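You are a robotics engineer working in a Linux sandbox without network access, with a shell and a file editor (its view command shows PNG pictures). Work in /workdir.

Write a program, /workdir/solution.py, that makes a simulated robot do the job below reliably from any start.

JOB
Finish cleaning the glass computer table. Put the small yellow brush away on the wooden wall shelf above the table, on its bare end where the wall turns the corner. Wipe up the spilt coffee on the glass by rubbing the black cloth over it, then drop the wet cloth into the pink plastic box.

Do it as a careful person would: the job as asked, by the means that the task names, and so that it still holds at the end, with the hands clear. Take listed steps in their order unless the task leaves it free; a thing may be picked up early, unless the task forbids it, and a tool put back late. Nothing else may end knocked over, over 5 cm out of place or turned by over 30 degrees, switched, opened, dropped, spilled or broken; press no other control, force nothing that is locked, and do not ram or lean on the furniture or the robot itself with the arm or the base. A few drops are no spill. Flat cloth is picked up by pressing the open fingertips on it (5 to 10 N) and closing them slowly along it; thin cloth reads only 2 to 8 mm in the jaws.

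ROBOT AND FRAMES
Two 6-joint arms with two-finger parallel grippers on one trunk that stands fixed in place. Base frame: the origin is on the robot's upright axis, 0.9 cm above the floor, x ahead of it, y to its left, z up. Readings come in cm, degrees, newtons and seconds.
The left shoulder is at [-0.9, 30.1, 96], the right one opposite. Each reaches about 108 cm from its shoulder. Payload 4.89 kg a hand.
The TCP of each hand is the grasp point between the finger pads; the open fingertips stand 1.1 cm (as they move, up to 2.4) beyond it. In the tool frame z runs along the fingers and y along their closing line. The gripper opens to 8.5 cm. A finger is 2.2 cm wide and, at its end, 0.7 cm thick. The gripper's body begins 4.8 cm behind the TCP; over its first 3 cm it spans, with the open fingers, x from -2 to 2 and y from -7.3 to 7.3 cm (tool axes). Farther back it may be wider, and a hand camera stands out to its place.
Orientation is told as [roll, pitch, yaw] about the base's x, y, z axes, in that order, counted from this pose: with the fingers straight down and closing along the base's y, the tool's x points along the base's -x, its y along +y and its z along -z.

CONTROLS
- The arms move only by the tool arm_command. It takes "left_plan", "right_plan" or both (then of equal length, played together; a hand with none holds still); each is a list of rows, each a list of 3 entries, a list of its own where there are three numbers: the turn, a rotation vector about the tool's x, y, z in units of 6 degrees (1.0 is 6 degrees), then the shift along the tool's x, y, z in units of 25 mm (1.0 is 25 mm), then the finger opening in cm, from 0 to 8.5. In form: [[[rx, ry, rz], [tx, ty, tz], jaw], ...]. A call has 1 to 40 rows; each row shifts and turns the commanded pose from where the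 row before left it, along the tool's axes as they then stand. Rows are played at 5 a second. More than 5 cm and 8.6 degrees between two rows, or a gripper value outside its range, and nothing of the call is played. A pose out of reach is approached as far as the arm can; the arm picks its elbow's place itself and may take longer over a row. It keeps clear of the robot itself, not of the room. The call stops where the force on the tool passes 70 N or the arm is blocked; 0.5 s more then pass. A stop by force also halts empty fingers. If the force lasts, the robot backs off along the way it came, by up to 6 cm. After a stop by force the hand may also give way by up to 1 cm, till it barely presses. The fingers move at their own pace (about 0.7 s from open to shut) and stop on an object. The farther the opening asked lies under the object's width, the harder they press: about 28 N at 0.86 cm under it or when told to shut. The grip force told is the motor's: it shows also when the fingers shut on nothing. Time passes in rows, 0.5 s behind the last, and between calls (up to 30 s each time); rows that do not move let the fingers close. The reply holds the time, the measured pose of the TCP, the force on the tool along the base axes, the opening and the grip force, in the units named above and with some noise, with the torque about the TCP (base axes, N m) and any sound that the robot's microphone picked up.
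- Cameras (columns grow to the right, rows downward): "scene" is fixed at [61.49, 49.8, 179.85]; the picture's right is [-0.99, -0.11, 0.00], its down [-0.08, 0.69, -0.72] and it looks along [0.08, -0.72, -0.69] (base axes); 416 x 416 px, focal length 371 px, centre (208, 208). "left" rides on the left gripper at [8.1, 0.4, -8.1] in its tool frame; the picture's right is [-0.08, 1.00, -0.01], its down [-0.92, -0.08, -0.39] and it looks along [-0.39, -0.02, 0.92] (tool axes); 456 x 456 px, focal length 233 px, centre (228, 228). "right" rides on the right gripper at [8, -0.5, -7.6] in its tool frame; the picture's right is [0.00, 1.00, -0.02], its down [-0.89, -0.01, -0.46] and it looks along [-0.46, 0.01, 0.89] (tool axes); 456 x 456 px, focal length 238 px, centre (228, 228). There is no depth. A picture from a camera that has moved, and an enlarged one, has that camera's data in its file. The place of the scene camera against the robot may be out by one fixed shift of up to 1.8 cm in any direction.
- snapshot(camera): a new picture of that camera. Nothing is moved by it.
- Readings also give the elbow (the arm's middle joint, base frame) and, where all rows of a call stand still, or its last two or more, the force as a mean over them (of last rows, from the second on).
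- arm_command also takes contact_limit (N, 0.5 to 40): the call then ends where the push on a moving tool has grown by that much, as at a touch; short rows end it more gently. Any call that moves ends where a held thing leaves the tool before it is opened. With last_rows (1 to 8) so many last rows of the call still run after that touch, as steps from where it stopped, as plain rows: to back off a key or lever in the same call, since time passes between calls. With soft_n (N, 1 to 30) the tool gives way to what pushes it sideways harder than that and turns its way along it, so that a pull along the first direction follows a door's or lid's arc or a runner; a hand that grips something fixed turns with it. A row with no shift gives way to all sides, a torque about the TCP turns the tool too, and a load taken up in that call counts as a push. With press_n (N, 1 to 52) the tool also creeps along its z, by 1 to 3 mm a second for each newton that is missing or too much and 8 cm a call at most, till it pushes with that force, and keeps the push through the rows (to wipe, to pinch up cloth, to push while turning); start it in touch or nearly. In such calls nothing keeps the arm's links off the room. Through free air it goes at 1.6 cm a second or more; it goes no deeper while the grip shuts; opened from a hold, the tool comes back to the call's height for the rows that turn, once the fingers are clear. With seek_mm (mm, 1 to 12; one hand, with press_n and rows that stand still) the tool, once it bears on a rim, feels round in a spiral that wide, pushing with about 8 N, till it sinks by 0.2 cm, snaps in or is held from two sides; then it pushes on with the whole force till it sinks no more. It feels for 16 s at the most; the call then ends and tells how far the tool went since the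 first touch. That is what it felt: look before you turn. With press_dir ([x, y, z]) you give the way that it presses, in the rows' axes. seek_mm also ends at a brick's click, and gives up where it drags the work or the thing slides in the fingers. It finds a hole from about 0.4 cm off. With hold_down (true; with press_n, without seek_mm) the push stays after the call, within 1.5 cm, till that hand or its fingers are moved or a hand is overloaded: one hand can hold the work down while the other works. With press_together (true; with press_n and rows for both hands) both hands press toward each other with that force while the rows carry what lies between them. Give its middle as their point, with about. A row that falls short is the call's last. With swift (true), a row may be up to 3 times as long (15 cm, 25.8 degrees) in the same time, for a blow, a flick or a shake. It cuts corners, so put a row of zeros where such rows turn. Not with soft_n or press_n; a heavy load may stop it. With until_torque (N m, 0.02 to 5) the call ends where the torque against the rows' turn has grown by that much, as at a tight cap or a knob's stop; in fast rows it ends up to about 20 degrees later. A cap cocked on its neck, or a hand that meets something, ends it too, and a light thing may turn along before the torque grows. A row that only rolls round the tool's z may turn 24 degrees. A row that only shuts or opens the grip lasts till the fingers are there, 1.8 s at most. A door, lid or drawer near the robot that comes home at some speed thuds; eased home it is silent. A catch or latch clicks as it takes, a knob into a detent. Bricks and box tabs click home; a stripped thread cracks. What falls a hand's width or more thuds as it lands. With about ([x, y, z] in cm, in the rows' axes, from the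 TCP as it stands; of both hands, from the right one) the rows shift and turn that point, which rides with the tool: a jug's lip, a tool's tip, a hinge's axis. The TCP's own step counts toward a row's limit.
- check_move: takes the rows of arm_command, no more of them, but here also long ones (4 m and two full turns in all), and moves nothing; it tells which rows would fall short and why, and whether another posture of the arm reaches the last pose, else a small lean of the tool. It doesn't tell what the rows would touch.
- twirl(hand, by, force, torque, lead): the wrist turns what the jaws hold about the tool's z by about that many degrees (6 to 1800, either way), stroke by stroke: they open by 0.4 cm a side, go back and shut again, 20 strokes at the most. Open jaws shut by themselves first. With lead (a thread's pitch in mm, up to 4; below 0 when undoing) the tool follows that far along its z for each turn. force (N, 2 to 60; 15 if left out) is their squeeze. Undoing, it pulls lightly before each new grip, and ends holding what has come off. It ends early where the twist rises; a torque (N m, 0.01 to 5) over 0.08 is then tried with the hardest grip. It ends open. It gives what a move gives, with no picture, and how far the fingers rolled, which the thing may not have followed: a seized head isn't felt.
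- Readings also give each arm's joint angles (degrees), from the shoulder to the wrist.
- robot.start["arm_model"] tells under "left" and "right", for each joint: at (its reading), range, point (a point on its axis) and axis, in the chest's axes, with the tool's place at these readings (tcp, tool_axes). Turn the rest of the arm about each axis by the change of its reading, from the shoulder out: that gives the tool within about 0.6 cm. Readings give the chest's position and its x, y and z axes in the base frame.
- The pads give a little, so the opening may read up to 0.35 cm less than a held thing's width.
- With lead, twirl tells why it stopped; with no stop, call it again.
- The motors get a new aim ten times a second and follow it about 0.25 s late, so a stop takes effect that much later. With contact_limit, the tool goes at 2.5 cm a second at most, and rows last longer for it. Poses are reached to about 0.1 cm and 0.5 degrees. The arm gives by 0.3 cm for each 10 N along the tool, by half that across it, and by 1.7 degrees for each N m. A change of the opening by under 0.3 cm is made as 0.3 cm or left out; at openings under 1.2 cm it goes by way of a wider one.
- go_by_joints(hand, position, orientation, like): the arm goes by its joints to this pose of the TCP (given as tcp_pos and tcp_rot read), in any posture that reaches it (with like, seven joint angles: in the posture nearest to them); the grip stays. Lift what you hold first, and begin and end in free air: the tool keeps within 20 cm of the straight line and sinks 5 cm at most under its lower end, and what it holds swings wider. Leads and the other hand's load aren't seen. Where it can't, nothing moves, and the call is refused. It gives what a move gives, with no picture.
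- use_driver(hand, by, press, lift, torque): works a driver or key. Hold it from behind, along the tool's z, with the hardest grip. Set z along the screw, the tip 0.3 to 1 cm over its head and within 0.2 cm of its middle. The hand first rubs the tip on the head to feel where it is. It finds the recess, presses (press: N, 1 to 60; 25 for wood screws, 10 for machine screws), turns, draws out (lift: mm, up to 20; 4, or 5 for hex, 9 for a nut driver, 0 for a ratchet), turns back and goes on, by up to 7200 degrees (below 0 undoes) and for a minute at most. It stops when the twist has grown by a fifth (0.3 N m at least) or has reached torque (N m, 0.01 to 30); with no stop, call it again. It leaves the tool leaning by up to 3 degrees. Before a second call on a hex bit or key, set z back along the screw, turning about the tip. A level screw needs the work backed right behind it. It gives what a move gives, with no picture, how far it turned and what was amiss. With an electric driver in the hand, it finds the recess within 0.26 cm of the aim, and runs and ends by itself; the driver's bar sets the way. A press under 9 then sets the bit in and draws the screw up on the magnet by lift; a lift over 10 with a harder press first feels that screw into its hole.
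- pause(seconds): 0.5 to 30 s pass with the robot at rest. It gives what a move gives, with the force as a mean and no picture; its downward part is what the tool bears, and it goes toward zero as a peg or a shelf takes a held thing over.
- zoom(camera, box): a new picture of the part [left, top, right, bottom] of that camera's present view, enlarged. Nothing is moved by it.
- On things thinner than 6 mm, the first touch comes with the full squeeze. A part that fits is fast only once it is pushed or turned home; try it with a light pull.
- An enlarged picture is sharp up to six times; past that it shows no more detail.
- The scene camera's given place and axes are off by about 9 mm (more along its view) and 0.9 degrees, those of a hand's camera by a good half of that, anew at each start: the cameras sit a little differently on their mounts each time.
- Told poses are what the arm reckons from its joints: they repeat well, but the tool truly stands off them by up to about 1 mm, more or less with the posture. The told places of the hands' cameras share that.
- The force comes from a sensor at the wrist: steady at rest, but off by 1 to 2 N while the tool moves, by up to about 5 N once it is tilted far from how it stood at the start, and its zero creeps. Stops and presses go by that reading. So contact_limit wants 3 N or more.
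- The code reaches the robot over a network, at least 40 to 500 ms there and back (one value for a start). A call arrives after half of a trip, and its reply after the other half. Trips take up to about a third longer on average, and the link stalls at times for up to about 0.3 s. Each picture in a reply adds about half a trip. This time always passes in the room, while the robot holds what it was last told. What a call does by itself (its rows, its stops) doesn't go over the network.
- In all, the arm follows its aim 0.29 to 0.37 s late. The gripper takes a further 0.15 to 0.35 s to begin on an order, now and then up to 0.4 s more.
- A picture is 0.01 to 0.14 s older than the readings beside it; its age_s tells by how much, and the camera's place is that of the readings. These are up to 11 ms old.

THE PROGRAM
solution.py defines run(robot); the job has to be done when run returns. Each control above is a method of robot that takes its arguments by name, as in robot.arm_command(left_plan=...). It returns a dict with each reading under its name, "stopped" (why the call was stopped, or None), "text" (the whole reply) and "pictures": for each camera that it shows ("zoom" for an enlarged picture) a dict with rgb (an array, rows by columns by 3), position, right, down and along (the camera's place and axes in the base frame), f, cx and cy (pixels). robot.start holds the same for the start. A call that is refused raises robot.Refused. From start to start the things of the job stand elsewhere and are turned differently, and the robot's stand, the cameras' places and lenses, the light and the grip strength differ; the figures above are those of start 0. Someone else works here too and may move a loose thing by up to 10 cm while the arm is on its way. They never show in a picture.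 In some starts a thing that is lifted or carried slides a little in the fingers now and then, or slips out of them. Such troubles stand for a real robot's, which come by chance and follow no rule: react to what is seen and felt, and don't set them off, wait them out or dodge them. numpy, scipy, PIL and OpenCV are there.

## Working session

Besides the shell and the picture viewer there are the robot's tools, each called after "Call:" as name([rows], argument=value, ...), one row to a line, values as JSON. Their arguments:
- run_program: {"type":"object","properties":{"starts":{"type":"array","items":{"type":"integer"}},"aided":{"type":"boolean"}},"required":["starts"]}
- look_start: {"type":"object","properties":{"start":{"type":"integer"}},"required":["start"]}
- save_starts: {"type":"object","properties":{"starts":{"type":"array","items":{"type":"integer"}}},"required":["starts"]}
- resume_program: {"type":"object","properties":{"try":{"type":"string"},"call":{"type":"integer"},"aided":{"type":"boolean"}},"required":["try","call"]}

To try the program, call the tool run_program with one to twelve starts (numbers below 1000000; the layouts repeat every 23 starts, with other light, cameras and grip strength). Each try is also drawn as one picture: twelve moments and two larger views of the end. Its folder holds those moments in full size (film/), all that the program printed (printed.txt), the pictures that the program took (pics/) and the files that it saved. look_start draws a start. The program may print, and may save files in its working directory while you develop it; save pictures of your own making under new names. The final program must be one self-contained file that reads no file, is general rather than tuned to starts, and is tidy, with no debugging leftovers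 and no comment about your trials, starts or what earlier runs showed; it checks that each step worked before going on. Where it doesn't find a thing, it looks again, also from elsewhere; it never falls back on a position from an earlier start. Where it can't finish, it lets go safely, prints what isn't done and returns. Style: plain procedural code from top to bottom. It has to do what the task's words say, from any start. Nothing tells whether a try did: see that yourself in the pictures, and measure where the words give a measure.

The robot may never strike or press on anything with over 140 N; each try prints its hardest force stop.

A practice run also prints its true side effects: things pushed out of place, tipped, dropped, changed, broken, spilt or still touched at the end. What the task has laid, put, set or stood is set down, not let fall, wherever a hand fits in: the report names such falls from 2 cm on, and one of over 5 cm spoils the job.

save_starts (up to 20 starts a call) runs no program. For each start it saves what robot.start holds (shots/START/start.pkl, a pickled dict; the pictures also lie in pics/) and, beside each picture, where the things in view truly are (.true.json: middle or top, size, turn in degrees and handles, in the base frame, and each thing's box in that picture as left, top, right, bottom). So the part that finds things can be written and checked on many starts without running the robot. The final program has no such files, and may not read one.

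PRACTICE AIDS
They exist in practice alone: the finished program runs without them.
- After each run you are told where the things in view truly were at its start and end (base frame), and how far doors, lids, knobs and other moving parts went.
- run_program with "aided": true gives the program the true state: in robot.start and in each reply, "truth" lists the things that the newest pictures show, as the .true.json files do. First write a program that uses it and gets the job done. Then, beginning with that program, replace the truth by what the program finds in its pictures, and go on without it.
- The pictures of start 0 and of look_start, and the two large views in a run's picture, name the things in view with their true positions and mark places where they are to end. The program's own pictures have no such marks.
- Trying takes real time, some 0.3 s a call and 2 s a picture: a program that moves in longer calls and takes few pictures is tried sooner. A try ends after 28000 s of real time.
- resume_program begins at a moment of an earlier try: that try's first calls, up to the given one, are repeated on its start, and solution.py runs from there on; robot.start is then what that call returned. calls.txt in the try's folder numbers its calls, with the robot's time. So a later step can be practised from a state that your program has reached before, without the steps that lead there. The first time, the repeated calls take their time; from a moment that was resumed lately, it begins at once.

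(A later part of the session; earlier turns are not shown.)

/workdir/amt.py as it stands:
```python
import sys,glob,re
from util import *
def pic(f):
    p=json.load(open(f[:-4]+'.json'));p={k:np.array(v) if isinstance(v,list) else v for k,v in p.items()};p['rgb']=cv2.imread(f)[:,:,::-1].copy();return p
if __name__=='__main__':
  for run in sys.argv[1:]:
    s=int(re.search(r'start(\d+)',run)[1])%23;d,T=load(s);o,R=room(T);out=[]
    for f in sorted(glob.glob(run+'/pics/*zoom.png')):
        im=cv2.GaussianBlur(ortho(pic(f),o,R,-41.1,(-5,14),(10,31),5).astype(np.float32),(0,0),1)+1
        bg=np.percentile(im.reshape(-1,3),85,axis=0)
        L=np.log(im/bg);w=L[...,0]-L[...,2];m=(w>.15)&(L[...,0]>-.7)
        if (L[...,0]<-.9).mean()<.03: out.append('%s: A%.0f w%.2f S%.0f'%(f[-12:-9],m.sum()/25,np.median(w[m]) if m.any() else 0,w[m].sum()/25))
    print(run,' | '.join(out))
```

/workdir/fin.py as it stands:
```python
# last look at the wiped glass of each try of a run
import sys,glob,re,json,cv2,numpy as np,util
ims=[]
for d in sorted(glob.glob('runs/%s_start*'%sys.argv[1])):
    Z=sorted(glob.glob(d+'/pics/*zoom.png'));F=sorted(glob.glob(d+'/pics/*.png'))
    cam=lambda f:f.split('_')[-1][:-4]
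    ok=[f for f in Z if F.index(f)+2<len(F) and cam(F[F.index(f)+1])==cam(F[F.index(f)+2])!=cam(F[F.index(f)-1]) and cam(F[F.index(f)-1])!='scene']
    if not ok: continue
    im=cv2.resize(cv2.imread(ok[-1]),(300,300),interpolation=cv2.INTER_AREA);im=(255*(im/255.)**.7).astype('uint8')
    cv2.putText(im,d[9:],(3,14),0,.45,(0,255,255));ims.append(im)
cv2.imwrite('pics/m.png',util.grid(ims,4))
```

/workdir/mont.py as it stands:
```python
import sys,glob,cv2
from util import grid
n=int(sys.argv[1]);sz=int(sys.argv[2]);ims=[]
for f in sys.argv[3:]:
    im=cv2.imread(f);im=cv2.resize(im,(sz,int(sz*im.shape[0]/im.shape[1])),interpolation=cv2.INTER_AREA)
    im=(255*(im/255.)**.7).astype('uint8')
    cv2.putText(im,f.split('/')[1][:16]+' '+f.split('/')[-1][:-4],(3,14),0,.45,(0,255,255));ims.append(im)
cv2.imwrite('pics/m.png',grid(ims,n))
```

Call:
run_program(starts=[244,254,256,259,261,262,264,265,266,268,271,272])

```text
start 244: the program ran to its end; ended at 436 s after 153 calls; force stops 0; side effects: none; picture: runs/022_start244/film.png
truly, at the start (base frame, cm): small yellow brush middle [67.0, 1.3, 75.5], turned -81.0 degrees; wooden wall shelf top [70.3, -51.6, 116.0], turned 176.0 degrees; black cleaning cloth middle [80.4, -15.9, 74.9], its own corners [[87.6, -8.9, 75.1], [73.0, -9.1, 75.0], [72.8, -22.4, 75.1], [86.1, -24.0, 74.9]], 100% lying open; pink plastic box middle [102.1, 1.5, 80.0], turned -94.0 degrees
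truly, at the end (base frame, cm): small yellow brush middle [68.1, -46.0, 116.6], turned 131.0 degrees; wooden wall shelf top [70.3, -51.6, 116.0], turned 176.0 degrees; black cleaning cloth middle [101.5, 0.9, 76.6], its own corners [[103.0, -1.3, 75.3], [96.2, -2.5, 75.3], [97.3, 1.5, 75.3], [106.7, 1.1, 75.7]], 25% lying open; pink plastic box middle [102.1, 1.5, 80.0], turned -94.0 degrees; orange bristles middle [62.6, -40.4, 116.8], turned to -0.3 degrees (shut 0.0, open 75.0); orange bristles middle [62.5, -40.7, 116.6], turned to -0.1 degrees (shut 0.0, open 75.0); orange bristles middle [62.9, -40.0, 116.9], turned to -0.4 degrees (shut 0.0, open 75.0); orange bristles middle [63.3, -39.8, 116.9], turned to -0.4 degrees (shut 0.0, open 75.0)
truly, parts that move: orange bristles turns from 0 (shut) to 75 (open) degrees: -0.4 at the start, -0.4 to -0.4 on the way, -0.4 at the end; orange bristles turns from 0 (shut) to 75 (open) degrees: -0.3 at the start, -0.3 to -0.3 on the way, -0.3 at the end; orange bristles turns from 0 (shut) to 75 (open) degrees: -0.3 at the start, -0.3 to -0.3 on the way, -0.3 at the end; orange bristles turns from 0 (shut) to 75 (open) degrees: -0.1 at the start, -0.1 to -0.1 on the way, -0.1 at the end; orange bristles turns from 0 (shut) to 75 (open) degrees: -0.1 at the start, -0.1 to -0.1 on the way, -0.1 at the end; right mouse button turns from 0 (shut) to 2 (open) degrees: -0 at the start, -0 to -0 on the way, -0 at the end; left mouse button turns from 0 (shut) to 2 (open) degrees: -0 at the start, -0 to -0 on the way, -0 at the end; orange bristles turns from 0 (shut) to 75 (open) degrees: -0.2 at the start, -0.2 to -0.2 on the way, -0.2 at the end

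start 254: the program ran to its end; ended at 366 s after 135 calls; force stops 0; side effects: none; picture: runs/022_start254/film.png
truly, at the start (base frame, cm): small yellow brush middle [64.6, 18.5, 75.4], turned -60.0 degrees; wooden wall shelf top [75.6, -32.8, 115.9], turned -175.0 degrees; black cleaning cloth middle [79.8, 4.1, 74.9], its own corners [[85.8, 12.1, 75.0], [71.5, 9.6, 74.9], [73.4, -3.6, 75.1], [86.7, -3.0, 74.9]], 100% lying open; pink plastic box middle [98.6, 24.7, 79.9], turned -85.0 degrees
truly, at the end (base frame, cm): small yellow brush middle [75.2, -31.1, 116.5], turned 110.0 degrees; wooden wall shelf top [75.6, -32.8, 115.9], turned -175.0 degrees; black cleaning cloth middle [98.4, 24.7, 76.0], its own corners [[101.3, 24.4, 75.2], [94.1, 23.5, 75.2], [95.5, 22.8, 75.5], [103.4, 22.3, 75.2]], 28% lying open; pink plastic box middle [98.6, 24.7, 79.9], turned -85.0 degrees; orange bristles middle [71.7, -24.3, 116.6], turned to -0.1 degrees (shut 0.0, open 75.0); orange bristles middle [71.7, -24.2, 116.4], turned to 0.2 degrees (shut 0.0, open 75.0); orange bristles middle [72.0, -24.0, 116.8], turned to -0.3 degrees (shut 0.0, open 75.0); orange bristles middle [72.4, -23.8, 116.8], turned to -0.4 degrees (shut 0.0, open 75.0)
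truly, parts that move: orange bristles turns from 0 (shut) to 75 (open) degrees: -0.3 at the start, -0.4 to -0.3 on the way, -0.4 at the end; orange bristles turns from 0 (shut) to 75 (open) degrees: -0.4 at the start, -0.4 to -0.4 on the way, -0.4 at the end; orange bristles turns from 0 (shut) to 75 (open) degrees: -0.3 at the start, -0.3 to -0.3 on the way, -0.3 at the end; orange bristles turns from 0 (shut) to 75 (open) degrees: -0.1 at the start, -0.1 to -0.1 on the way, -0.1 at the end; right mouse button turns from 0 (shut) to 2 (open) degrees: -0 at the start, -0 to -0 on the way, -0 at the end; left mouse button turns from 0 (shut) to 2 (open) degrees: -0 at the start, -0 to -0 on the way, -0 at the end; orange bristles turns from 0 (shut) to 75 (open) degrees: -0.1 at the start, -0.1 to -0.1 on the way, -0.1 at the end; orange bristles turns from 0 (shut) to 75 (open) degrees: -0.6 at the start, -0.6 to -0.6 on the way, -0.6 at the end

start 256: the program ran to its end; ended at 302 s after 135 calls; force stops 0; side effects: none; picture: runs/022_start256/film.png
truly, at the start (base frame, cm): small yellow brush middle [63.7, 17.8, 75.8], turned 15.0 degrees; wooden wall shelf top [72.3, -36.8, 116.2], turned -177.0 degrees; black cleaning cloth middle [77.7, 0.0, 75.2], its own corners [[83.9, 7.9, 75.4], [69.5, 5.7, 75.2], [71.0, -7.4, 75.4], [84.3, -7.3, 75.2]], 100% lying open; pink plastic box middle [97.0, 20.1, 80.3], turned -87.0 degrees
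truly, at the end (base frame, cm): small yellow brush middle [70.8, -35.0, 116.9], turned -72.0 degrees; wooden wall shelf top [72.3, -36.8, 116.2], turned -177.0 degrees; black cleaning cloth middle [95.1, 20.8, 76.5], its own corners [[96.8, 18.8, 75.6], [92.1, 19.8, 75.6], [91.7, 19.9, 75.7], [98.1, 21.6, 75.6]], 19% lying open; pink plastic box middle [97.0, 20.1, 80.3], turned -87.0 degrees; orange bristles middle [72.3, -42.6, 117.0], turned to -0.1 degrees (shut 0.0, open 75.0); orange bristles middle [72.3, -42.5, 116.8], turned to 0.1 degrees (shut 0.0, open 75.0); orange bristles middle [72.7, -42.6, 117.1], turned to -0.3 degrees (shut 0.0, open 75.0); orange bristles middle [73.2, -42.5, 117.2], turned to -0.4 degrees (shut 0.0, open 75.0)
truly, parts that move: orange bristles turns from 0 (shut) to 75 (open) degrees: -0.3 at the start, -0.3 to -0.3 on the way, -0.3 at the end; orange bristles turns from 0 (shut) to 75 (open) degrees: -0.1 at the start, -0.1 to -0.1 on the way, -0.1 at the end; orange bristles turns from 0 (shut) to 75 (open) degrees: -0.4 at the start, -0.4 to -0.4 on the way, -0.4 at the end; orange bristles turns from 0 (shut) to 75 (open) degrees: -0.3 at the start, -0.3 to -0.3 on the way, -0.3 at the end; orange bristles turns from 0 (shut) to 75 (open) degrees: -0.1 at the start, -0.1 to -0.1 on the way, -0.1 at the end; left mouse button turns from 0 (shut) to 2 (open) degrees: -0 at the start, -0 to -0 on the way, -0 at the end; right mouse button turns from 0 (shut) to 2 (open) degrees: -0 at the start, -0 to -0 on the way, -0 at the end; orange bristles turns from 0 (shut) to 75 (open) degrees: -0.4 at the start, -0.4 to -0.4 on the way, -0.4 at the end

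start 259: the program ran to its end; ended at 277 s after 126 calls; force stops 0; side effects: none; picture: runs/022_start259/film.png
truly, at the start (base frame, cm): small yellow brush middle [70.9, 21.1, 75.4], turned -126.0 degrees; wooden wall shelf top [77.4, -30.5, 115.9], turned -175.0 degrees; black cleaning cloth middle [81.7, 6.4, 74.8], its own corners [[87.6, 14.4, 75.0], [73.3, 11.8, 74.8], [75.2, -1.3, 75.0], [88.5, -0.7, 74.8]], 100% lying open; pink plastic box middle [100.3, 27.0, 80.3], turned -85.0 degrees
truly, at the end (base frame, cm): small yellow brush middle [76.4, -26.3, 116.5], turned 140.0 degrees; wooden wall shelf top [77.4, -30.5, 115.9], turned -175.0 degrees; black cleaning cloth middle [99.3, 26.6, 76.2], its own corners [[99.9, 27.6, 75.2], [96.8, 25.2, 75.2], [97.7, 25.6, 75.2], [100.9, 24.7, 75.2]], 17% lying open; pink plastic box middle [100.3, 27.0, 80.3], turned -85.0 degrees; orange bristles middle [70.1, -21.6, 116.7], turned to -0.3 degrees (shut 0.0, open 75.0); orange bristles middle [70.0, -21.9, 116.6], turned to -0.1 degrees (shut 0.0, open 75.0); orange bristles middle [70.3, -21.2, 116.8], turned to -0.4 degrees (shut 0.0, open 75.0); orange bristles middle [70.7, -20.8, 116.7], turned to -0.3 degrees (shut 0.0, open 75.0)
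truly, parts that move: orange bristles turns from 0 (shut) to 75 (open) degrees: -0.4 at the start, -0.4 to -0.4 on the way, -0.4 at the end; orange bristles turns from 0 (shut) to 75 (open) degrees: -0.3 at the start, -0.3 to -0.3 on the way, -0.3 at the end; orange bristles turns from 0 (shut) to 75 (open) degrees: -0.3 at the start, -0.3 to -0.3 on the way, -0.3 at the end; orange bristles turns from 0 (shut) to 75 (open) degrees: -0.1 at the start, -0.1 to -0.1 on the way, -0.1 at the end; right mouse button turns from 0 (shut) to 2 (open) degrees: -0 at the start, -0 to -0 on the way, -0 at the end; left mouse button turns from 0 (shut) to 2 (open) degrees: -0 at the start, -0 to -0 on the way, -0 at the end; orange bristles turns from 0 (shut) to 75 (open) degrees: -0.1 at the start, -0.1 to -0.1 on the way, -0.1 at the end; orange bristles turns from 0 (shut) to 75 (open) degrees: -0.1 at the start, -0.1 to -0.1 on the way, -0.1 at the end

start 261: the program ran to its end; ended at 364 s after 153 calls; force stops 0; side effects: none; picture: runs/022_start261/film.png
truly, at the start (base frame, cm): small yellow brush middle [72.4, 16.6, 75.3], turned 129.0 degrees; wooden wall shelf top [72.0, -35.0, 115.7], turned 180.0 degrees; black cleaning cloth middle [79.7, 1.3, 74.7], its own corners [[86.3, 8.8, 74.9], [71.9, 7.5, 74.7], [72.5, -5.7, 74.9], [85.9, -6.4, 74.7]], 100% lying open; pink plastic box middle [101.2, 19.9, 80.4], turned -90.0 degrees
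truly, at the end (base frame, cm): small yellow brush middle [70.6, -30.7, 116.4], turned 134.0 degrees; wooden wall shelf top [72.0, -35.0, 115.7], turned 180.0 degrees; black cleaning cloth middle [99.9, 19.4, 76.3], its own corners [[101.0, 17.1, 75.1], [98.8, 15.2, 75.1], [98.8, 16.1, 75.1], [103.7, 19.8, 75.4]], 22% lying open; pink plastic box middle [101.2, 19.9, 80.4], turned -90.0 degrees; orange bristles middle [64.7, -25.7, 116.5], turned to -0.1 degrees (shut 0.0, open 75.0); orange bristles middle [64.8, -25.4, 116.6], turned to -0.4 degrees (shut 0.0, open 75.0); orange bristles middle [65.1, -24.9, 116.7], turned to -0.4 degrees (shut 0.0, open 75.0)
truly, parts that move: orange bristles turns from 0 (shut) to 75 (open) degrees: -0.3 at the start, -0.3 to -0.3 on the way, -0.3 at the end; orange bristles turns from 0 (shut) to 75 (open) degrees: -0.4 at the start, -0.4 to -0.4 on the way, -0.4 at the end; orange bristles turns from 0 (shut) to 75 (open) degrees: -0.3 at the start, -0.3 to -0.3 on the way, -0.3 at the end; orange bristles turns from 0 (shut) to 75 (open) degrees: -0.1 at the start, -0.1 to -0.1 on the way, -0.1 at the end; orange bristles turns from 0 (shut) to 75 (open) degrees: -0.1 at the start, -0.1 to -0.1 on the way, -0.1 at the end; right mouse button turns from 0 (shut) to 2 (open) degrees: -0 at the start, -0 to -0 on the way, -0 at the end; left mouse button turns from 0 (shut) to 2 (open) degrees: -0 at the start, -0 to -0 on the way, -0 at the end; number pad enter key slides from 0 (shut) to 2 (open) mm: -0 at the start, -0 to -0 on the way, -0 at the end

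start 262: the program ran to its end; ended at 358 s after 141 calls; force stops 0; side effects: none; picture: runs/022_start262/film.png
truly, at the start (base frame, cm): small yellow brush middle [82.4, 13.5, 75.9], turned 174.0 degrees; wooden wall shelf top [74.3, -39.9, 116.4], turned -179.0 degrees; black cleaning cloth middle [80.9, -3.3, 75.4], its own corners [[87.4, 4.3, 75.5], [72.9, 2.7, 75.4], [74.0, -10.5, 75.6], [87.3, -10.8, 75.4]], 100% lying open; pink plastic box middle [100.9, 16.1, 80.5], turned -89.0 degrees
truly, at the end (base frame, cm): small yellow brush middle [72.8, -40.2, 117.0], turned 105.0 degrees; wooden wall shelf top [74.3, -39.9, 116.4], turned -179.0 degrees; black cleaning cloth middle [99.3, 16.4, 76.8], its own corners [[102.6, 14.2, 75.7], [95.1, 16.8, 75.7], [96.1, 14.0, 75.7], [102.4, 15.7, 75.7]], 21% lying open; pink plastic box middle [100.9, 16.1, 80.5], turned -89.0 degrees; orange bristles middle [70.0, -33.0, 117.1], turned to -0.1 degrees (shut 0.0, open 75.0); orange bristles middle [70.0, -33.0, 116.8], turned to 0.2 degrees (shut 0.0, open 75.0); orange bristles middle [70.3, -32.8, 117.2], turned to -0.3 degrees (shut 0.0, open 75.0); orange bristles middle [70.7, -32.6, 117.3], turned to -0.4 degrees (shut 0.0, open 75.0)
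truly, parts that move: orange bristles turns from 0 (shut) to 75 (open) degrees: -0.4 at the start, -0.4 to -0.4 on the way, -0.4 at the end; orange bristles turns from 0 (shut) to 75 (open) degrees: -0.3 at the start, -0.3 to -0.3 on the way, -0.3 at the end; orange bristles turns from 0 (shut) to 75 (open) degrees: -0.3 at the start, -0.3 to -0.3 on the way, -0.3 at the end; orange bristles turns from 0 (shut) to 75 (open) degrees: -0.1 at the start, -0.1 to -0.1 on the way, -0.1 at the end; orange bristles turns from 0 (shut) to 75 (open) degrees: -0.1 at the start, -0.1 to -0.1 on the way, -0.1 at the end; right mouse button turns from 0 (shut) to 2 (open) degrees: -0 at the start, -0 to -0 on the way, -0 at the end; left mouse button turns from 0 (shut) to 2 (open) degrees: -0 at the start, -0 to -0 on the way, -0 at the end; number pad enter key slides from 0 (shut) to 2 (open) mm: -0 at the start, -0 to -0 on the way, -0 at the end

start 264: the program ran to its end; ended at 301 s after 129 calls; force stops 0; side effects: none; picture: runs/022_start264/film.png
truly, at the start (base frame, cm): small yellow brush middle [74.9, 17.8, 75.9], turned -122.0 degrees; wooden wall shelf top [76.5, -34.2, 116.4], turned -175.0 degrees; black cleaning cloth middle [80.7, 2.8, 75.3], its own corners [[86.7, 10.8, 75.5], [72.4, 8.2, 75.3], [74.3, -4.9, 75.5], [87.6, -4.3, 75.3]], 100% lying open; pink plastic box middle [99.4, 23.4, 80.7], turned -85.0 degrees
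truly, at the end (base frame, cm): small yellow brush middle [74.1, -30.1, 117.0], turned 140.0 degrees; wooden wall shelf top [76.5, -34.2, 116.4], turned -175.0 degrees; black cleaning cloth middle [98.2, 22.7, 76.8], its own corners [[99.6, 25.2, 76.2], [93.3, 24.0, 75.8], [95.4, 20.3, 75.7], [100.2, 21.6, 75.8]], 26% lying open; pink plastic box middle [99.4, 23.4, 80.7], turned -85.0 degrees; orange bristles middle [67.8, -25.5, 117.2], turned to -0.3 degrees (shut 0.0, open 75.0); orange bristles middle [67.7, -25.8, 117.0], turned to -0.1 degrees (shut 0.0, open 75.0); orange bristles middle [68.1, -25.0, 117.3], turned to -0.4 degrees (shut 0.0, open 75.0)
truly, parts that move: orange bristles turns from 0 (shut) to 75 (open) degrees: -0.4 at the start, -0.4 to -0.4 on the way, -0.4 at the end; orange bristles turns from 0 (shut) to 75 (open) degrees: -0.3 at the start, -0.3 to -0.3 on the way, -0.3 at the end; orange bristles turns from 0 (shut) to 75 (open) degrees: -0.3 at the start, -0.3 to -0.3 on the way, -0.3 at the end; orange bristles turns from 0 (shut) to 75 (open) degrees: -0.1 at the start, -0.1 to -0.1 on the way, -0.1 at the end; right mouse button turns from 0 (shut) to 2 (open) degrees: -0 at the start, -0 to -0 on the way, -0 at the end; left mouse button turns from 0 (shut) to 2 (open) degrees: -0 at the start, -0 to -0 on the way, -0 at the end; number pad enter key slides from 0 (shut) to 2 (open) mm: -0 at the start, -0 to -0 on the way, -0 at the end; number pad point key slides from 0 (shut) to 2 (open) mm: -0 at the start, -0 to -0 on the way, -0 at the end

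start 265: the program ran to its end; ended at 311 s after 129 calls; force stops 0; side effects: none; picture: runs/022_start265/film.png
truly, at the start (base frame, cm): small yellow brush middle [74.6, 14.2, 76.2], turned -109.0 degrees; wooden wall shelf top [69.4, -40.2, 116.7], turned 177.0 degrees; black cleaning cloth middle [79.0, -4.3, 75.7], its own corners [[86.0, 2.8, 75.8], [71.5, 2.3, 75.7], [71.5, -10.9, 75.9], [84.7, -12.3, 75.7]], 100% lying open; pink plastic box middle [101.4, 13.1, 81.5], turned -93.0 degrees
truly, at the end (base frame, cm): small yellow brush middle [67.9, -35.9, 117.3], turned 131.0 degrees; wooden wall shelf top [69.4, -40.2, 116.7], turned 177.0 degrees; black cleaning cloth middle [100.0, 12.7, 76.9], its own corners [[102.1, 15.2, 76.1], [97.9, 12.7, 76.4], [98.2, 11.6, 76.1], [100.6, 12.7, 76.1]], 18% lying open; pink plastic box middle [101.4, 13.1, 81.5], turned -93.0 degrees; orange bristles middle [62.4, -30.3, 117.6], turned to -0.3 degrees (shut 0.0, open 75.0); orange bristles middle [62.3, -30.6, 117.4], turned to -0.1 degrees (shut 0.0, open 75.0); orange bristles middle [62.7, -29.9, 117.7], turned to -0.4 degrees (shut 0.0, open 75.0)
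truly, parts that move: orange bristles turns from 0 (shut) to 75 (open) degrees: -0.4 at the start, -0.4 to -0.4 on the way, -0.4 at the end; orange bristles turns from 0 (shut) to 75 (open) degrees: -0.3 at the start, -0.3 to -0.3 on the way, -0.3 at the end; orange bristles turns from 0 (shut) to 75 (open) degrees: -0.3 at the start, -0.3 to -0.3 on the way, -0.3 at the end; orange bristles turns from 0 (shut) to 75 (open) degrees: -0.1 at the start, -0.1 to -0.1 on the way, -0.1 at the end; right mouse button turns from 0 (shut) to 2 (open) degrees: -0 at the start, -0 to -0 on the way, -0 at the end; left mouse button turns from 0 (shut) to 2 (open) degrees: -0 at the start, -0 to -0 on the way, -0 at the end; number pad enter key slides from 0 (shut) to 2 (open) mm: -0 at the start, -0 to -0 on the way, -0 at the end; number pad point key slides from 0 (shut) to 2 (open) mm: -0 at the start, -0 to -0 on the way, -0 at the end

start 266: the program ran to its end; ended at 302 s after 129 calls; force stops 0; side effects: none; picture: runs/022_start266/film.png
truly, at the start (base frame, cm): small yellow brush middle [69.3, 16.1, 75.4], turned -174.0 degrees; wooden wall shelf top [72.6, -31.9, 115.9], turned -177.0 degrees; black cleaning cloth middle [78.5, 4.8, 74.8], its own corners [[84.8, 12.6, 75.0], [70.4, 10.6, 74.9], [71.7, -2.6, 75.0], [85.1, -2.6, 74.8]], 100% lying open; pink plastic box middle [98.1, 24.5, 79.9], turned -87.0 degrees
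truly, at the end (base frame, cm): small yellow brush middle [70.4, -29.4, 116.5], turned 107.0 degrees; wooden wall shelf top [72.6, -31.9, 115.9], turned -177.0 degrees; black cleaning cloth middle [96.9, 24.8, 76.0], its own corners [[96.2, 24.1, 75.2], [93.6, 23.6, 75.2], [95.7, 23.1, 75.2], [99.1, 23.7, 75.3]], 20% lying open; pink plastic box middle [98.1, 24.5, 79.9], turned -87.0 degrees; orange bristles middle [67.4, -22.3, 116.6], turned to -0.1 degrees (shut 0.0, open 75.0); orange bristles middle [67.7, -22.1, 116.7], turned to -0.3 degrees (shut 0.0, open 75.0)
truly, parts that move: orange bristles turns from 0 (shut) to 75 (open) degrees: -0.4 at the start, -0.4 to -0.4 on the way, -0.4 at the end; orange bristles turns from 0 (shut) to 75 (open) degrees: -0.3 at the start, -0.3 to -0.3 on the way, -0.3 at the end; orange bristles turns from 0 (shut) to 75 (open) degrees: -0.3 at the start, -0.3 to -0.3 on the way, -0.3 at the end; orange bristles turns from 0 (shut) to 75 (open) degrees: -0.1 at the start, -0.1 to -0.1 on the way, -0.1 at the end; orange bristles turns from 0 (shut) to 75 (open) degrees: -0.1 at the start, -0.1 to -0.1 on the way, -0.1 at the end; right mouse button turns from 0 (shut) to 2 (open) degrees: -0 at the start, -0 to -0 on the way, -0 at the end; left mouse button turns from 0 (shut) to 2 (open) degrees: -0 at the start, -0 to -0 on the way, -0 at the end; number pad enter key slides from 0 (shut) to 2 (open) mm: -0 at the start, -0 to -0 on the way, -0 at the end

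start 268: the program ran to its end; ended at 361 s after 147 calls; force stops 0; side effects: none; picture: runs/022_start268/film.png
truly, at the start (base frame, cm): small yellow brush middle [69.2, 3.8, 75.2], turned 69.0 degrees; wooden wall shelf top [76.8, -33.2, 115.7], turned -179.0 degrees; black cleaning cloth middle [83.9, 3.3, 74.7], its own corners [[90.4, 10.9, 74.9], [76.0, 9.4, 74.7], [76.9, -3.8, 74.9], [90.2, -4.3, 74.7]], 100% lying open; pink plastic box middle [105.1, 22.1, 80.5], turned -89.0 degrees
truly, at the end (base frame, cm): small yellow brush middle [75.8, -32.3, 116.3], turned 105.0 degrees; wooden wall shelf top [76.8, -33.2, 115.7], turned -179.0 degrees; black cleaning cloth middle [103.4, 21.8, 75.9], its own corners [[104.7, 25.0, 75.1], [100.9, 20.8, 75.1], [103.5, 22.7, 75.1], [107.2, 22.3, 75.1]], 22% lying open; pink plastic box middle [105.1, 22.1, 80.5], turned -89.0 degrees; orange bristles middle [73.0, -25.1, 116.5], turned to -0.1 degrees (shut 0.0, open 75.0); orange bristles middle [73.0, -25.0, 116.2], turned to 0.1 degrees (shut 0.0, open 75.0); orange bristles middle [73.3, -24.8, 116.6], turned to -0.3 degrees (shut 0.0, open 75.0); orange bristles middle [73.8, -24.6, 116.7], turned to -0.4 degrees (shut 0.0, open 75.0)
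truly, parts that move: orange bristles turns from 0 (shut) to 75 (open) degrees: -0.4 at the start, -0.4 to -0.4 on the way, -0.4 at the end; orange bristles turns from 0 (shut) to 75 (open) degrees: -0.3 at the start, -0.3 to -0.3 on the way, -0.3 at the end; orange bristles turns from 0 (shut) to 75 (open) degrees: -0.3 at the start, -0.3 to -0.3 on the way, -0.3 at the end; orange bristles turns from 0 (shut) to 75 (open) degrees: -0.1 at the start, -0.1 to -0.1 on the way, -0.1 at the end; orange bristles turns from 0 (shut) to 75 (open) degrees: 0.1 at the start, 0.1 to 0.1 on the way, 0.1 at the end; right mouse button turns from 0 (shut) to 2 (open) degrees: -0 at the start, -0 to -0 on the way, -0 at the end; left mouse button turns from 0 (shut) to 2 (open) degrees: -0 at the start, -0 to -0 on the way, -0 at the end; orange bristles turns from 0 (shut) to 75 (open) degrees: -0.1 at the start, -0.1 to -0.1 on the way, -0.1 at the end

start 271: the program ran to its end; ended at 378 s after 138 calls; force stops 0; side effects: none; picture: runs/022_start271/film.png
truly, at the start (base frame, cm): small yellow brush middle [76.5, 19.4, 76.2], turned -19.0 degrees; wooden wall shelf top [75.4, -28.6, 116.7], turned -173.0 degrees; black cleaning cloth middle [78.6, 8.4, 75.6], its own corners [[84.4, 16.6, 75.6], [70.1, 13.7, 75.6], [72.4, 0.6, 75.8], [85.7, 1.5, 75.6]], 100% lying open; pink plastic box middle [96.7, 29.6, 81.2], turned -83.0 degrees
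truly, at the end (base frame, cm): small yellow brush middle [73.7, -26.7, 117.3], turned -54.0 degrees; wooden wall shelf top [75.4, -28.6, 116.7], turned -173.0 degrees; black cleaning cloth middle [94.7, 29.4, 76.8], its own corners [[95.7, 28.0, 76.0], [91.3, 29.4, 76.0], [94.7, 26.2, 76.0], [98.7, 29.1, 76.3]], 19% lying open; pink plastic box middle [96.7, 29.6, 81.2], turned -83.0 degrees; orange bristles middle [77.6, -33.3, 117.5], turned to -0.2 degrees (shut 0.0, open 75.0); orange bristles middle [77.6, -33.3, 117.3], turned to 0.1 degrees (shut 0.0, open 75.0); orange bristles middle [77.9, -33.2, 117.6], turned to -0.4 degrees (shut 0.0, open 75.0)
truly, parts that move: orange bristles turns from 0 (shut) to 75 (open) degrees: -0.3 at the start, -0.3 to -0.3 on the way, -0.3 at the end; orange bristles turns from 0 (shut) to 75 (open) degrees: -0.3 at the start, -0.3 to -0.3 on the way, -0.3 at the end; orange bristles turns from 0 (shut) to 75 (open) degrees: -0.4 at the start, -0.4 to -0.4 on the way, -0.4 at the end; right mouse button turns from 0 (shut) to 2 (open) degrees: -0 at the start, -0 to -0 on the way, -0 at the end; left mouse button turns from 0 (shut) to 2 (open) degrees: -0 at the start, -0 to -0 on the way, -0 at the end; number pad enter key slides from 0 (shut) to 2 (open) mm: -0 at the start, -0 to -0 on the way, -0 at the end; number pad point key slides from 0 (shut) to 2 (open) mm: -0 at the start, -0 to -0 on the way, -0 at the end; number pad plus key slides from 0 (shut) to 2 (open) mm: -0 at the start, -0 to -0 on the way, -0 at the end

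start 272: the program ran to its end; ended at 306 s after 132 calls; force stops 0; side effects: none; picture: runs/022_start272/film.png
truly, at the start (base frame, cm): small yellow brush middle [69.3, 20.1, 75.0], turned -99.0 degrees; wooden wall shelf top [80.3, -30.9, 115.4], turned -176.0 degrees; black cleaning cloth middle [85.0, 5.9, 74.4], its own corners [[91.1, 13.9, 74.6], [76.8, 11.5, 74.4], [78.5, -1.6, 74.6], [91.8, -1.3, 74.4]], 100% lying open; pink plastic box middle [105.0, 26.1, 80.1], turned -86.0 degrees
truly, at the end (base frame, cm): small yellow brush middle [77.9, -26.6, 116.1], turned 138.0 degrees; wooden wall shelf top [80.3, -30.9, 115.4], turned -176.0 degrees; black cleaning cloth middle [103.4, 26.5, 75.7], its own corners [[106.5, 26.3, 74.8], [99.1, 24.2, 74.8], [98.0, 27.2, 74.8], [108.2, 24.5, 74.9]], 25% lying open; pink plastic box middle [105.0, 26.1, 80.1], turned -86.0 degrees; orange bristles middle [71.8, -21.8, 116.3], turned to -0.3 degrees (shut 0.0, open 75.0); orange bristles middle [71.7, -22.1, 116.2], turned to -0.1 degrees (shut 0.0, open 75.0); orange bristles middle [72.0, -21.3, 116.4], turned to -0.4 degrees (shut 0.0, open 75.0); orange bristles middle [72.4, -21.0, 116.3], turned to -0.3 degrees (shut 0.0, open 75.0)
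truly, parts that move: orange bristles turns from 0 (shut) to 75 (open) degrees: -0.4 at the start, -0.4 to -0.4 on the way, -0.4 at the end; orange bristles turns from 0 (shut) to 75 (open) degrees: -0.3 at the start, -0.3 to -0.3 on the way, -0.3 at the end; orange bristles turns from 0 (shut) to 75 (open) degrees: -0.3 at the start, -0.3 to -0.3 on the way, -0.3 at the end; orange bristles turns from 0 (shut) to 75 (open) degrees: -0.1 at the start, -0.1 to -0.1 on the way, -0.1 at the end; orange bristles turns from 0 (shut) to 75 (open) degrees: -0.1 at the start, -0.1 to -0.1 on the way, -0.1 at the end; right mouse button turns from 0 (shut) to 2 (open) degrees: -0 at the start, -0 to -0 on the way, -0 at the end; left mouse button turns from 0 (shut) to 2 (open) degrees: -0 at the start, -0 to -0 on the way, -0 at the end; orange bristles turns from 0 (shut) to 75 (open) degrees: -0.1 at the start, -0.1 to -0.1 on the way, -0.1 at the end
```

```bash
cd /workdir && for d in runs/022_*; do echo "$d: [$(cat $d/printed.txt)] $(cmp $d/solution.py solution.py && echo same)"; done; python3 t31.py 1 022 | sed -E 's/ \[[^]]*\]//'; cp pics/m.png pics/top022.png; python3 fin.py 022; cp pics/m.png pics/fin022.png
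```

```text
runs/022_start244: [] same
runs/022_start254: [] same
runs/022_start256: [] same
runs/022_start259: [] same
runs/022_start261: [] same
runs/022_start262: [] same
runs/022_start264: [] same
runs/022_start265: [] same
runs/022_start266: [] same
runs/022_start268: [] same
runs/022_start271: [] same
runs/022_start272: [] same
022_start244 [89.4, 48.6, 34.9, 32.0, 29.5, 22.2, 8.9, 0.6, 0.0]
022_start254 [88.4, 29.2, 38.4, 31.9, 24.8, 5.1, 0.0]
022_start256 [98.9, 58.3, 32.7, 25.6, 8.1, 0.0]
022_start259 [82.5, 49.1, 18.8, 21.3, 14.4, 0.0]
022_start261 [116.9, 69.9, 30.0, 18.1, 1.3, 0.2]
022_start262 [111.6, 86.9, 31.3, 25.4, 15.7, 1.1, 0.0]
022_start264 [108.2, 47.2, 37.9, 28.6, 15.8, 0.0]
022_start265 [92.6, 39.1, 25.4, 20.4, 4.6, 0.0]
022_start266 [90.2, 36.9, 31.0, 26.2, 11.4, 0.0]
022_start268 [102.6, 73.6, 32.8, 31.8, 29.1, 21.1, 13.8, 0.0]
022_start271 [105.2, 59.9, 28.2, 28.7, 23.4, 6.4, 0.0]
022_start272 [121.2, 92.3, 32.8, 24.8, 16.1, 0.0]
```

View /workdir/runs/022_start271/film.png

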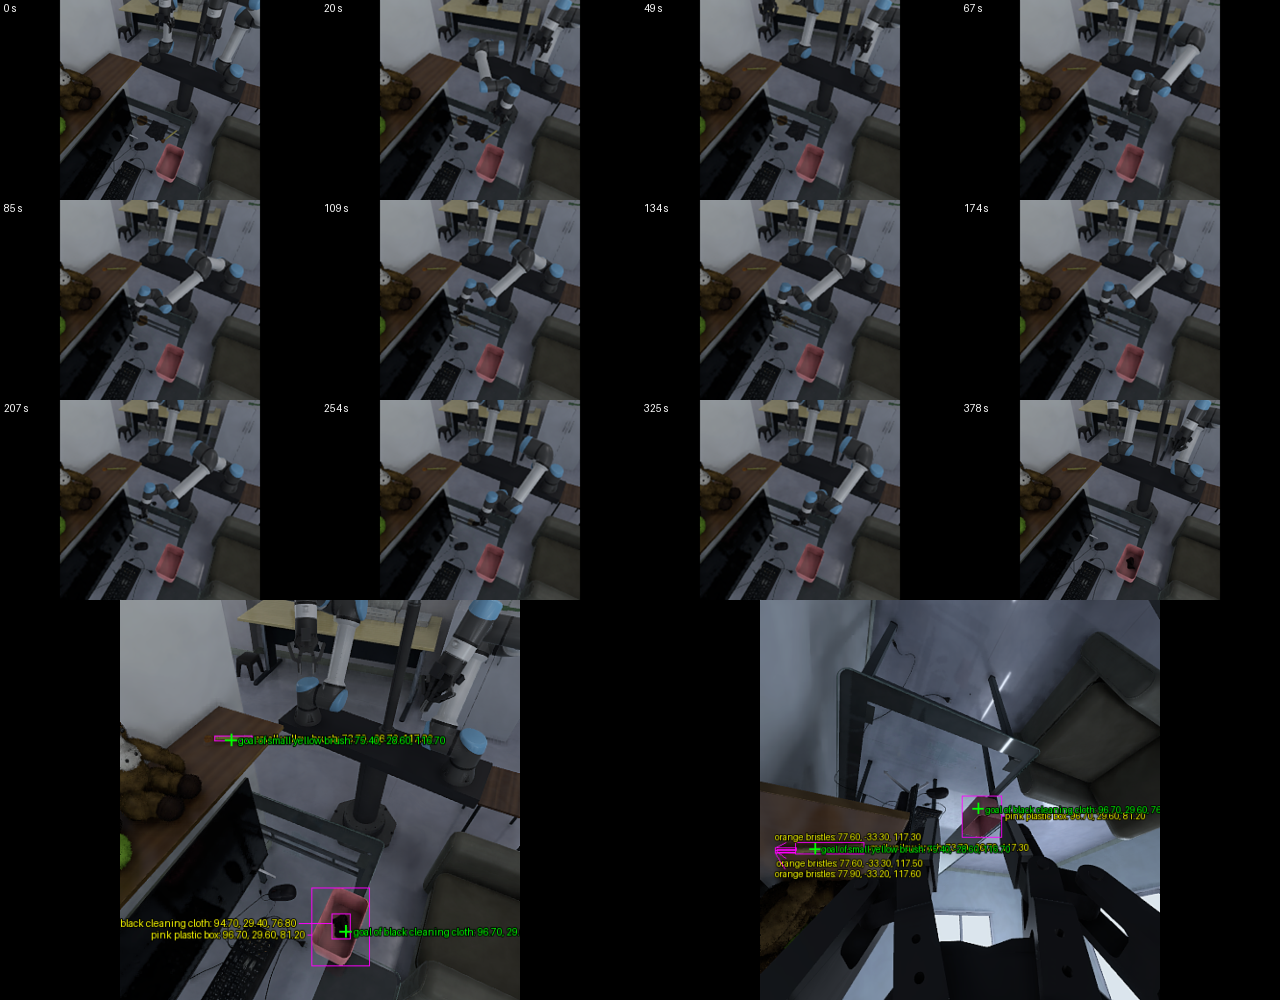

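View /workdir/pics/fin022.png

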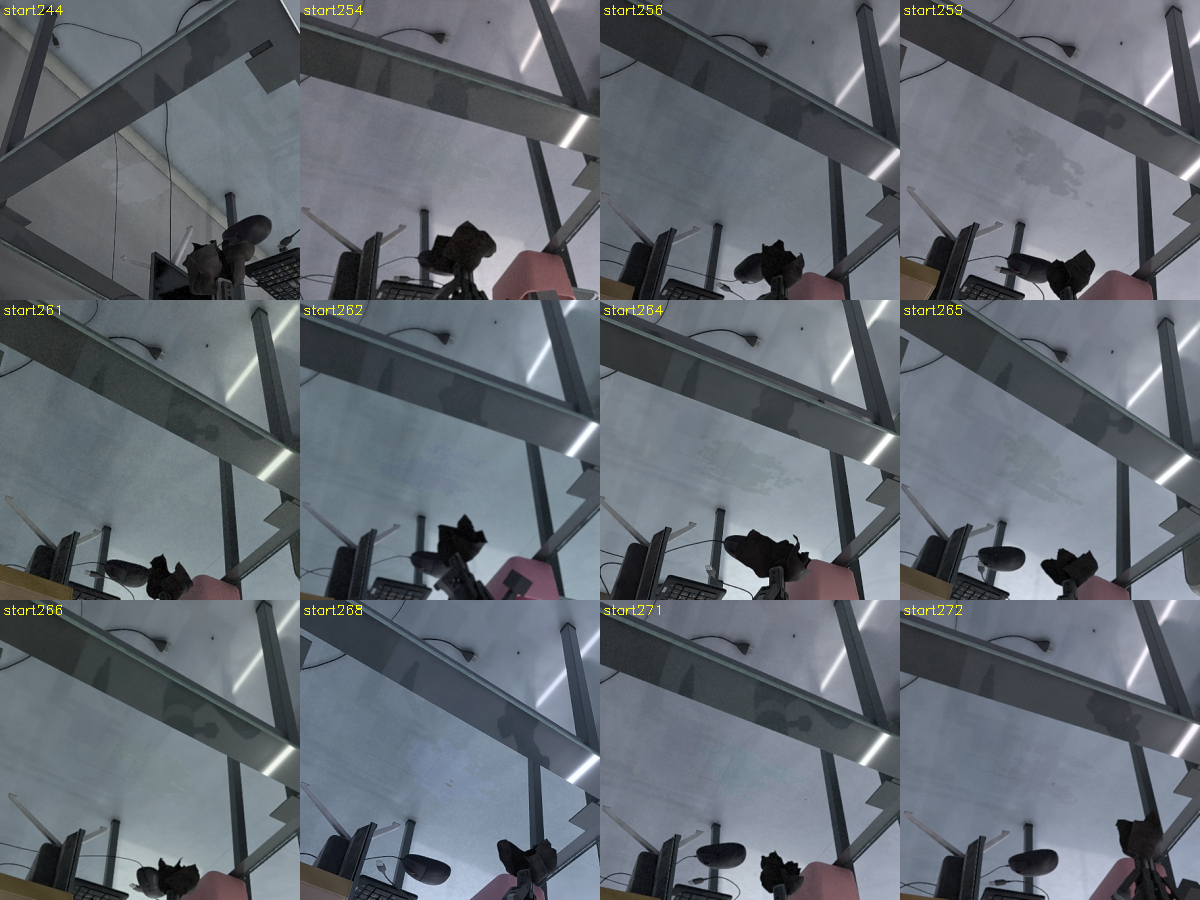

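```bash
cd /workdir && for s in 261 262; do echo $s; awk '{printf "%s ", substr($4,1,1)}' runs/022_start$s/calls.txt; echo; done; ls runs/022_start261/pics | grep png | tr '\n' ' '; grep -n "open(\|truth\|imwrite\|pickle\|import " solution.py; grep -n "#" solution.py | cut -c1-150 | sed -E 's/^([0-9]+):.*#/\1 #/'
```

```text
261
a s s a s s a s z s z s z s z s z a s a s z a s a a a a a a a a a s z a s a a a a a a a a a s z a s z s z s z s z s z a s a a a a s a a a a a a a a a a a a a s z s a a a a a a a a a a a a a a a a s z s a a a a a a a a a s z s a a a a a a s z s a a a a a a s z s a a a a a a s z s s a s a a a a a a a s s a 
262
a s s a s z s z s z s z s z a s a a a a a a a a a s z a s z s z s z s z s z a s a a a a s a a a a a a a a a a a a a s z s a a a a a a a a a a a a a s z s a a a a a a a a a s z s a a a a a a s z s a a a a a a a a a s z s a a a a a a s z s a a a a a a s z s s a s a a a a a a a s s a 
000_left.png 000_right.png 000_scene.png 002_right.png 003_left.png 005_right.png 006_left.png 009_left.png 010_zoom.png 011_right.png 012_zoom.png 013_left.png 014_zoom.png 015_right.png 016_zoom.png 017_left.png 018_zoom.png 021_right.png 023_left.png 024_zoom.png 028_left.png 042_left.png 043_zoom.png 046_right.png 059_right.png 061_zoom.png 063_left.png 064_zoom.png 065_right.png 066_zoom.png 067_left.png 068_zoom.png 069_right.png 071_zoom.png 072_left.png 073_zoom.png 076_left.png 082_left.png 100_right.png 101_zoom.png 102_left.png 124_right.png 125_zoom.png 126_left.png 139_right.png 140_zoom.png 141_left.png 150_right.png 151_zoom.png 152_left.png 161_right.png 162_zoom.png 163_left.png 172_right.png 173_zoom.png 174_left.png 175_left.png 177_left.png 186_left.png 187_left.png 8:import itertools
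10:import cv2
11:import numpy as np
12:from scipy.optimize import least_squares
13:from scipy.spatial.transform import Rotation as Rot
21 # The robot's build.
27 # Usual sizes of such things; the first look and the fits begin from them.
28 # of a wall shelf, and of things on a table
29 # the last piece of the board
30 # length and width, of the brush
32 # of the brush or the cloth in a hand
34 # Shapes of unit size.
39 # of the wrists while they look round
40 # of the top views of the table
41 # openings before the grip
42 # newtons
43 # half the size of the part of the glass that is checked
45 # the newest readings, and all that has been seen and felt of the room
48 # ---------------------------------------------------------------- geometry
102 # ---------------------------------------------------------------- moving
164 # ---------------------------------------------------------------- reach and clearance
199 # the shelf
200 # what stands on it past the bare end
201 # the wall
204 # the monitor behind it
217 # its height is known best
218 # the fingertips may touch the table and the shelf
254 # keep the load clear, and over the table
306 # ---------------------------------------------------------------- pictures
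407 # ---------------------------------------------------------------- finding the shelf and the box
480 # things on the shelf may hide a part of its end from there
523 # ---------------------------------------------------------------- finding things on the table
563 # on wood it stands out more by brightness than by colour
635 # floor and wall run along the table
643 # the colour cast differs from picture to picture
705 # ---------------------------------------------------------------- looking round
713 # else straight ahead
728 # aim better, so that both hands see the shelf's end
775 # ---------------------------------------------------------------- the brush
812 # keep to the grip that the hand is set for
838 # the fingers reach farther as they shut
908 # felt to land on the shelf, and not back on the table
929 # ---------------------------------------------------------------- the cloth
1026 # degrees of lean for each cm, which spares the arm the way
1138 # a speck that stays is under the glass
1174 # catches the cloth if it still hangs there
1182 # for the other hand, or for a fresh pinch
1202 # ---------------------------------------------------------------- the job
1230 # the box is the safe place for the wet cloth in any case
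```

```bash
cd /workdir && P=runs/022_start261/pics; python3 mont.py 4 330 $P/010_zoom.png $P/018_zoom.png $P/021_right.png $P/024_zoom.png $P/028_left.png $P/043_zoom.png $P/046_right.png $P/061_zoom.png; sed -n 17,50p runs/022_start261/calls.txt | tr '\n' ';'
```

```text
17 10.9 s zoom;18 16.9 s arm_command;19 17.1 s snapshot;20 21.6 s arm_command;21 21.8 s snapshot;22 22.2 s zoom;23 27.2 s arm_command;24 27.4 s snapshot;25 29.1 s arm_command;26 33.9 s arm_command;27 35.0 s arm_command;28 37.8 s arm_command;29 41.9 s arm_command;30 47.2 s arm_command;31 49.5 s arm_command;32 51.0 s arm_command;33 55.3 s arm_command;34 55.5 s snapshot;35 55.8 s zoom;36 61.1 s arm_command;37 61.4 s snapshot;38 63.2 s arm_command;39 67.2 s arm_command;40 68.3 s arm_command;41 71.0 s arm_command;42 76.7 s arm_command;43 81.0 s arm_command;44 83.4 s arm_command;45 84.9 s arm_command;46 88.3 s arm_command;47 88.5 s snapshot;48 88.9 s zoom;49 91.5 s arm_command;50 91.7 s snapshot;
```

View /workdir/pics/m.png

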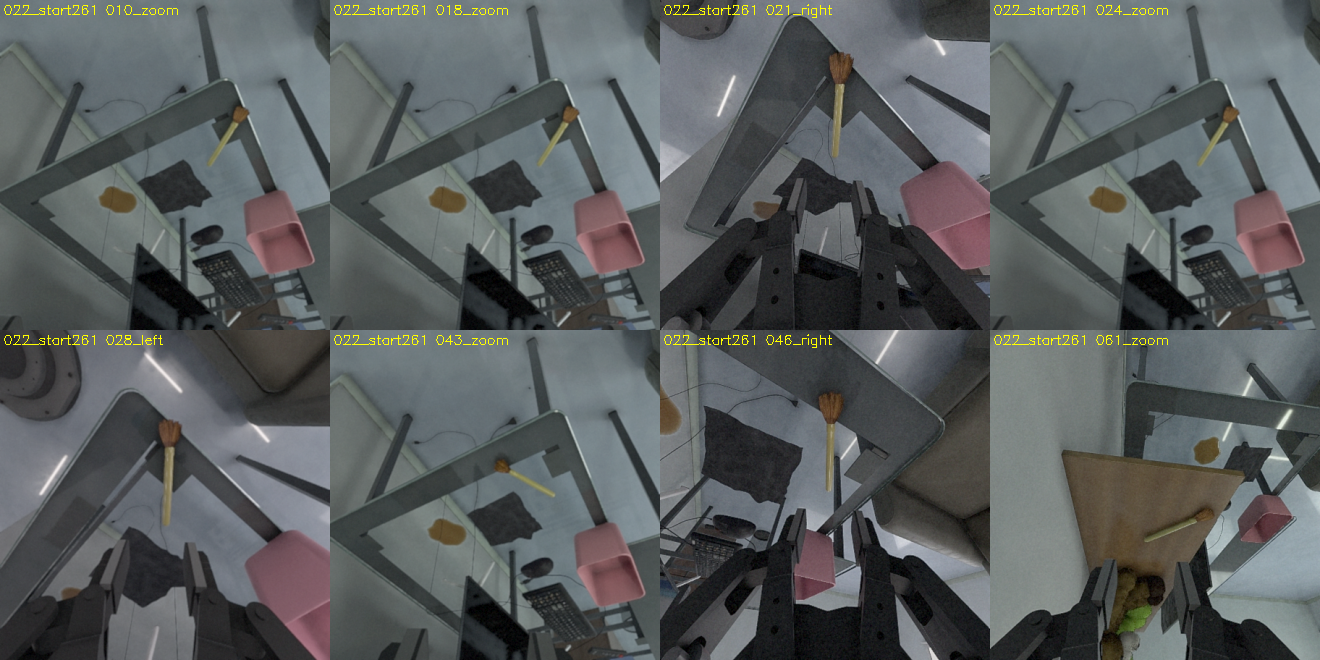

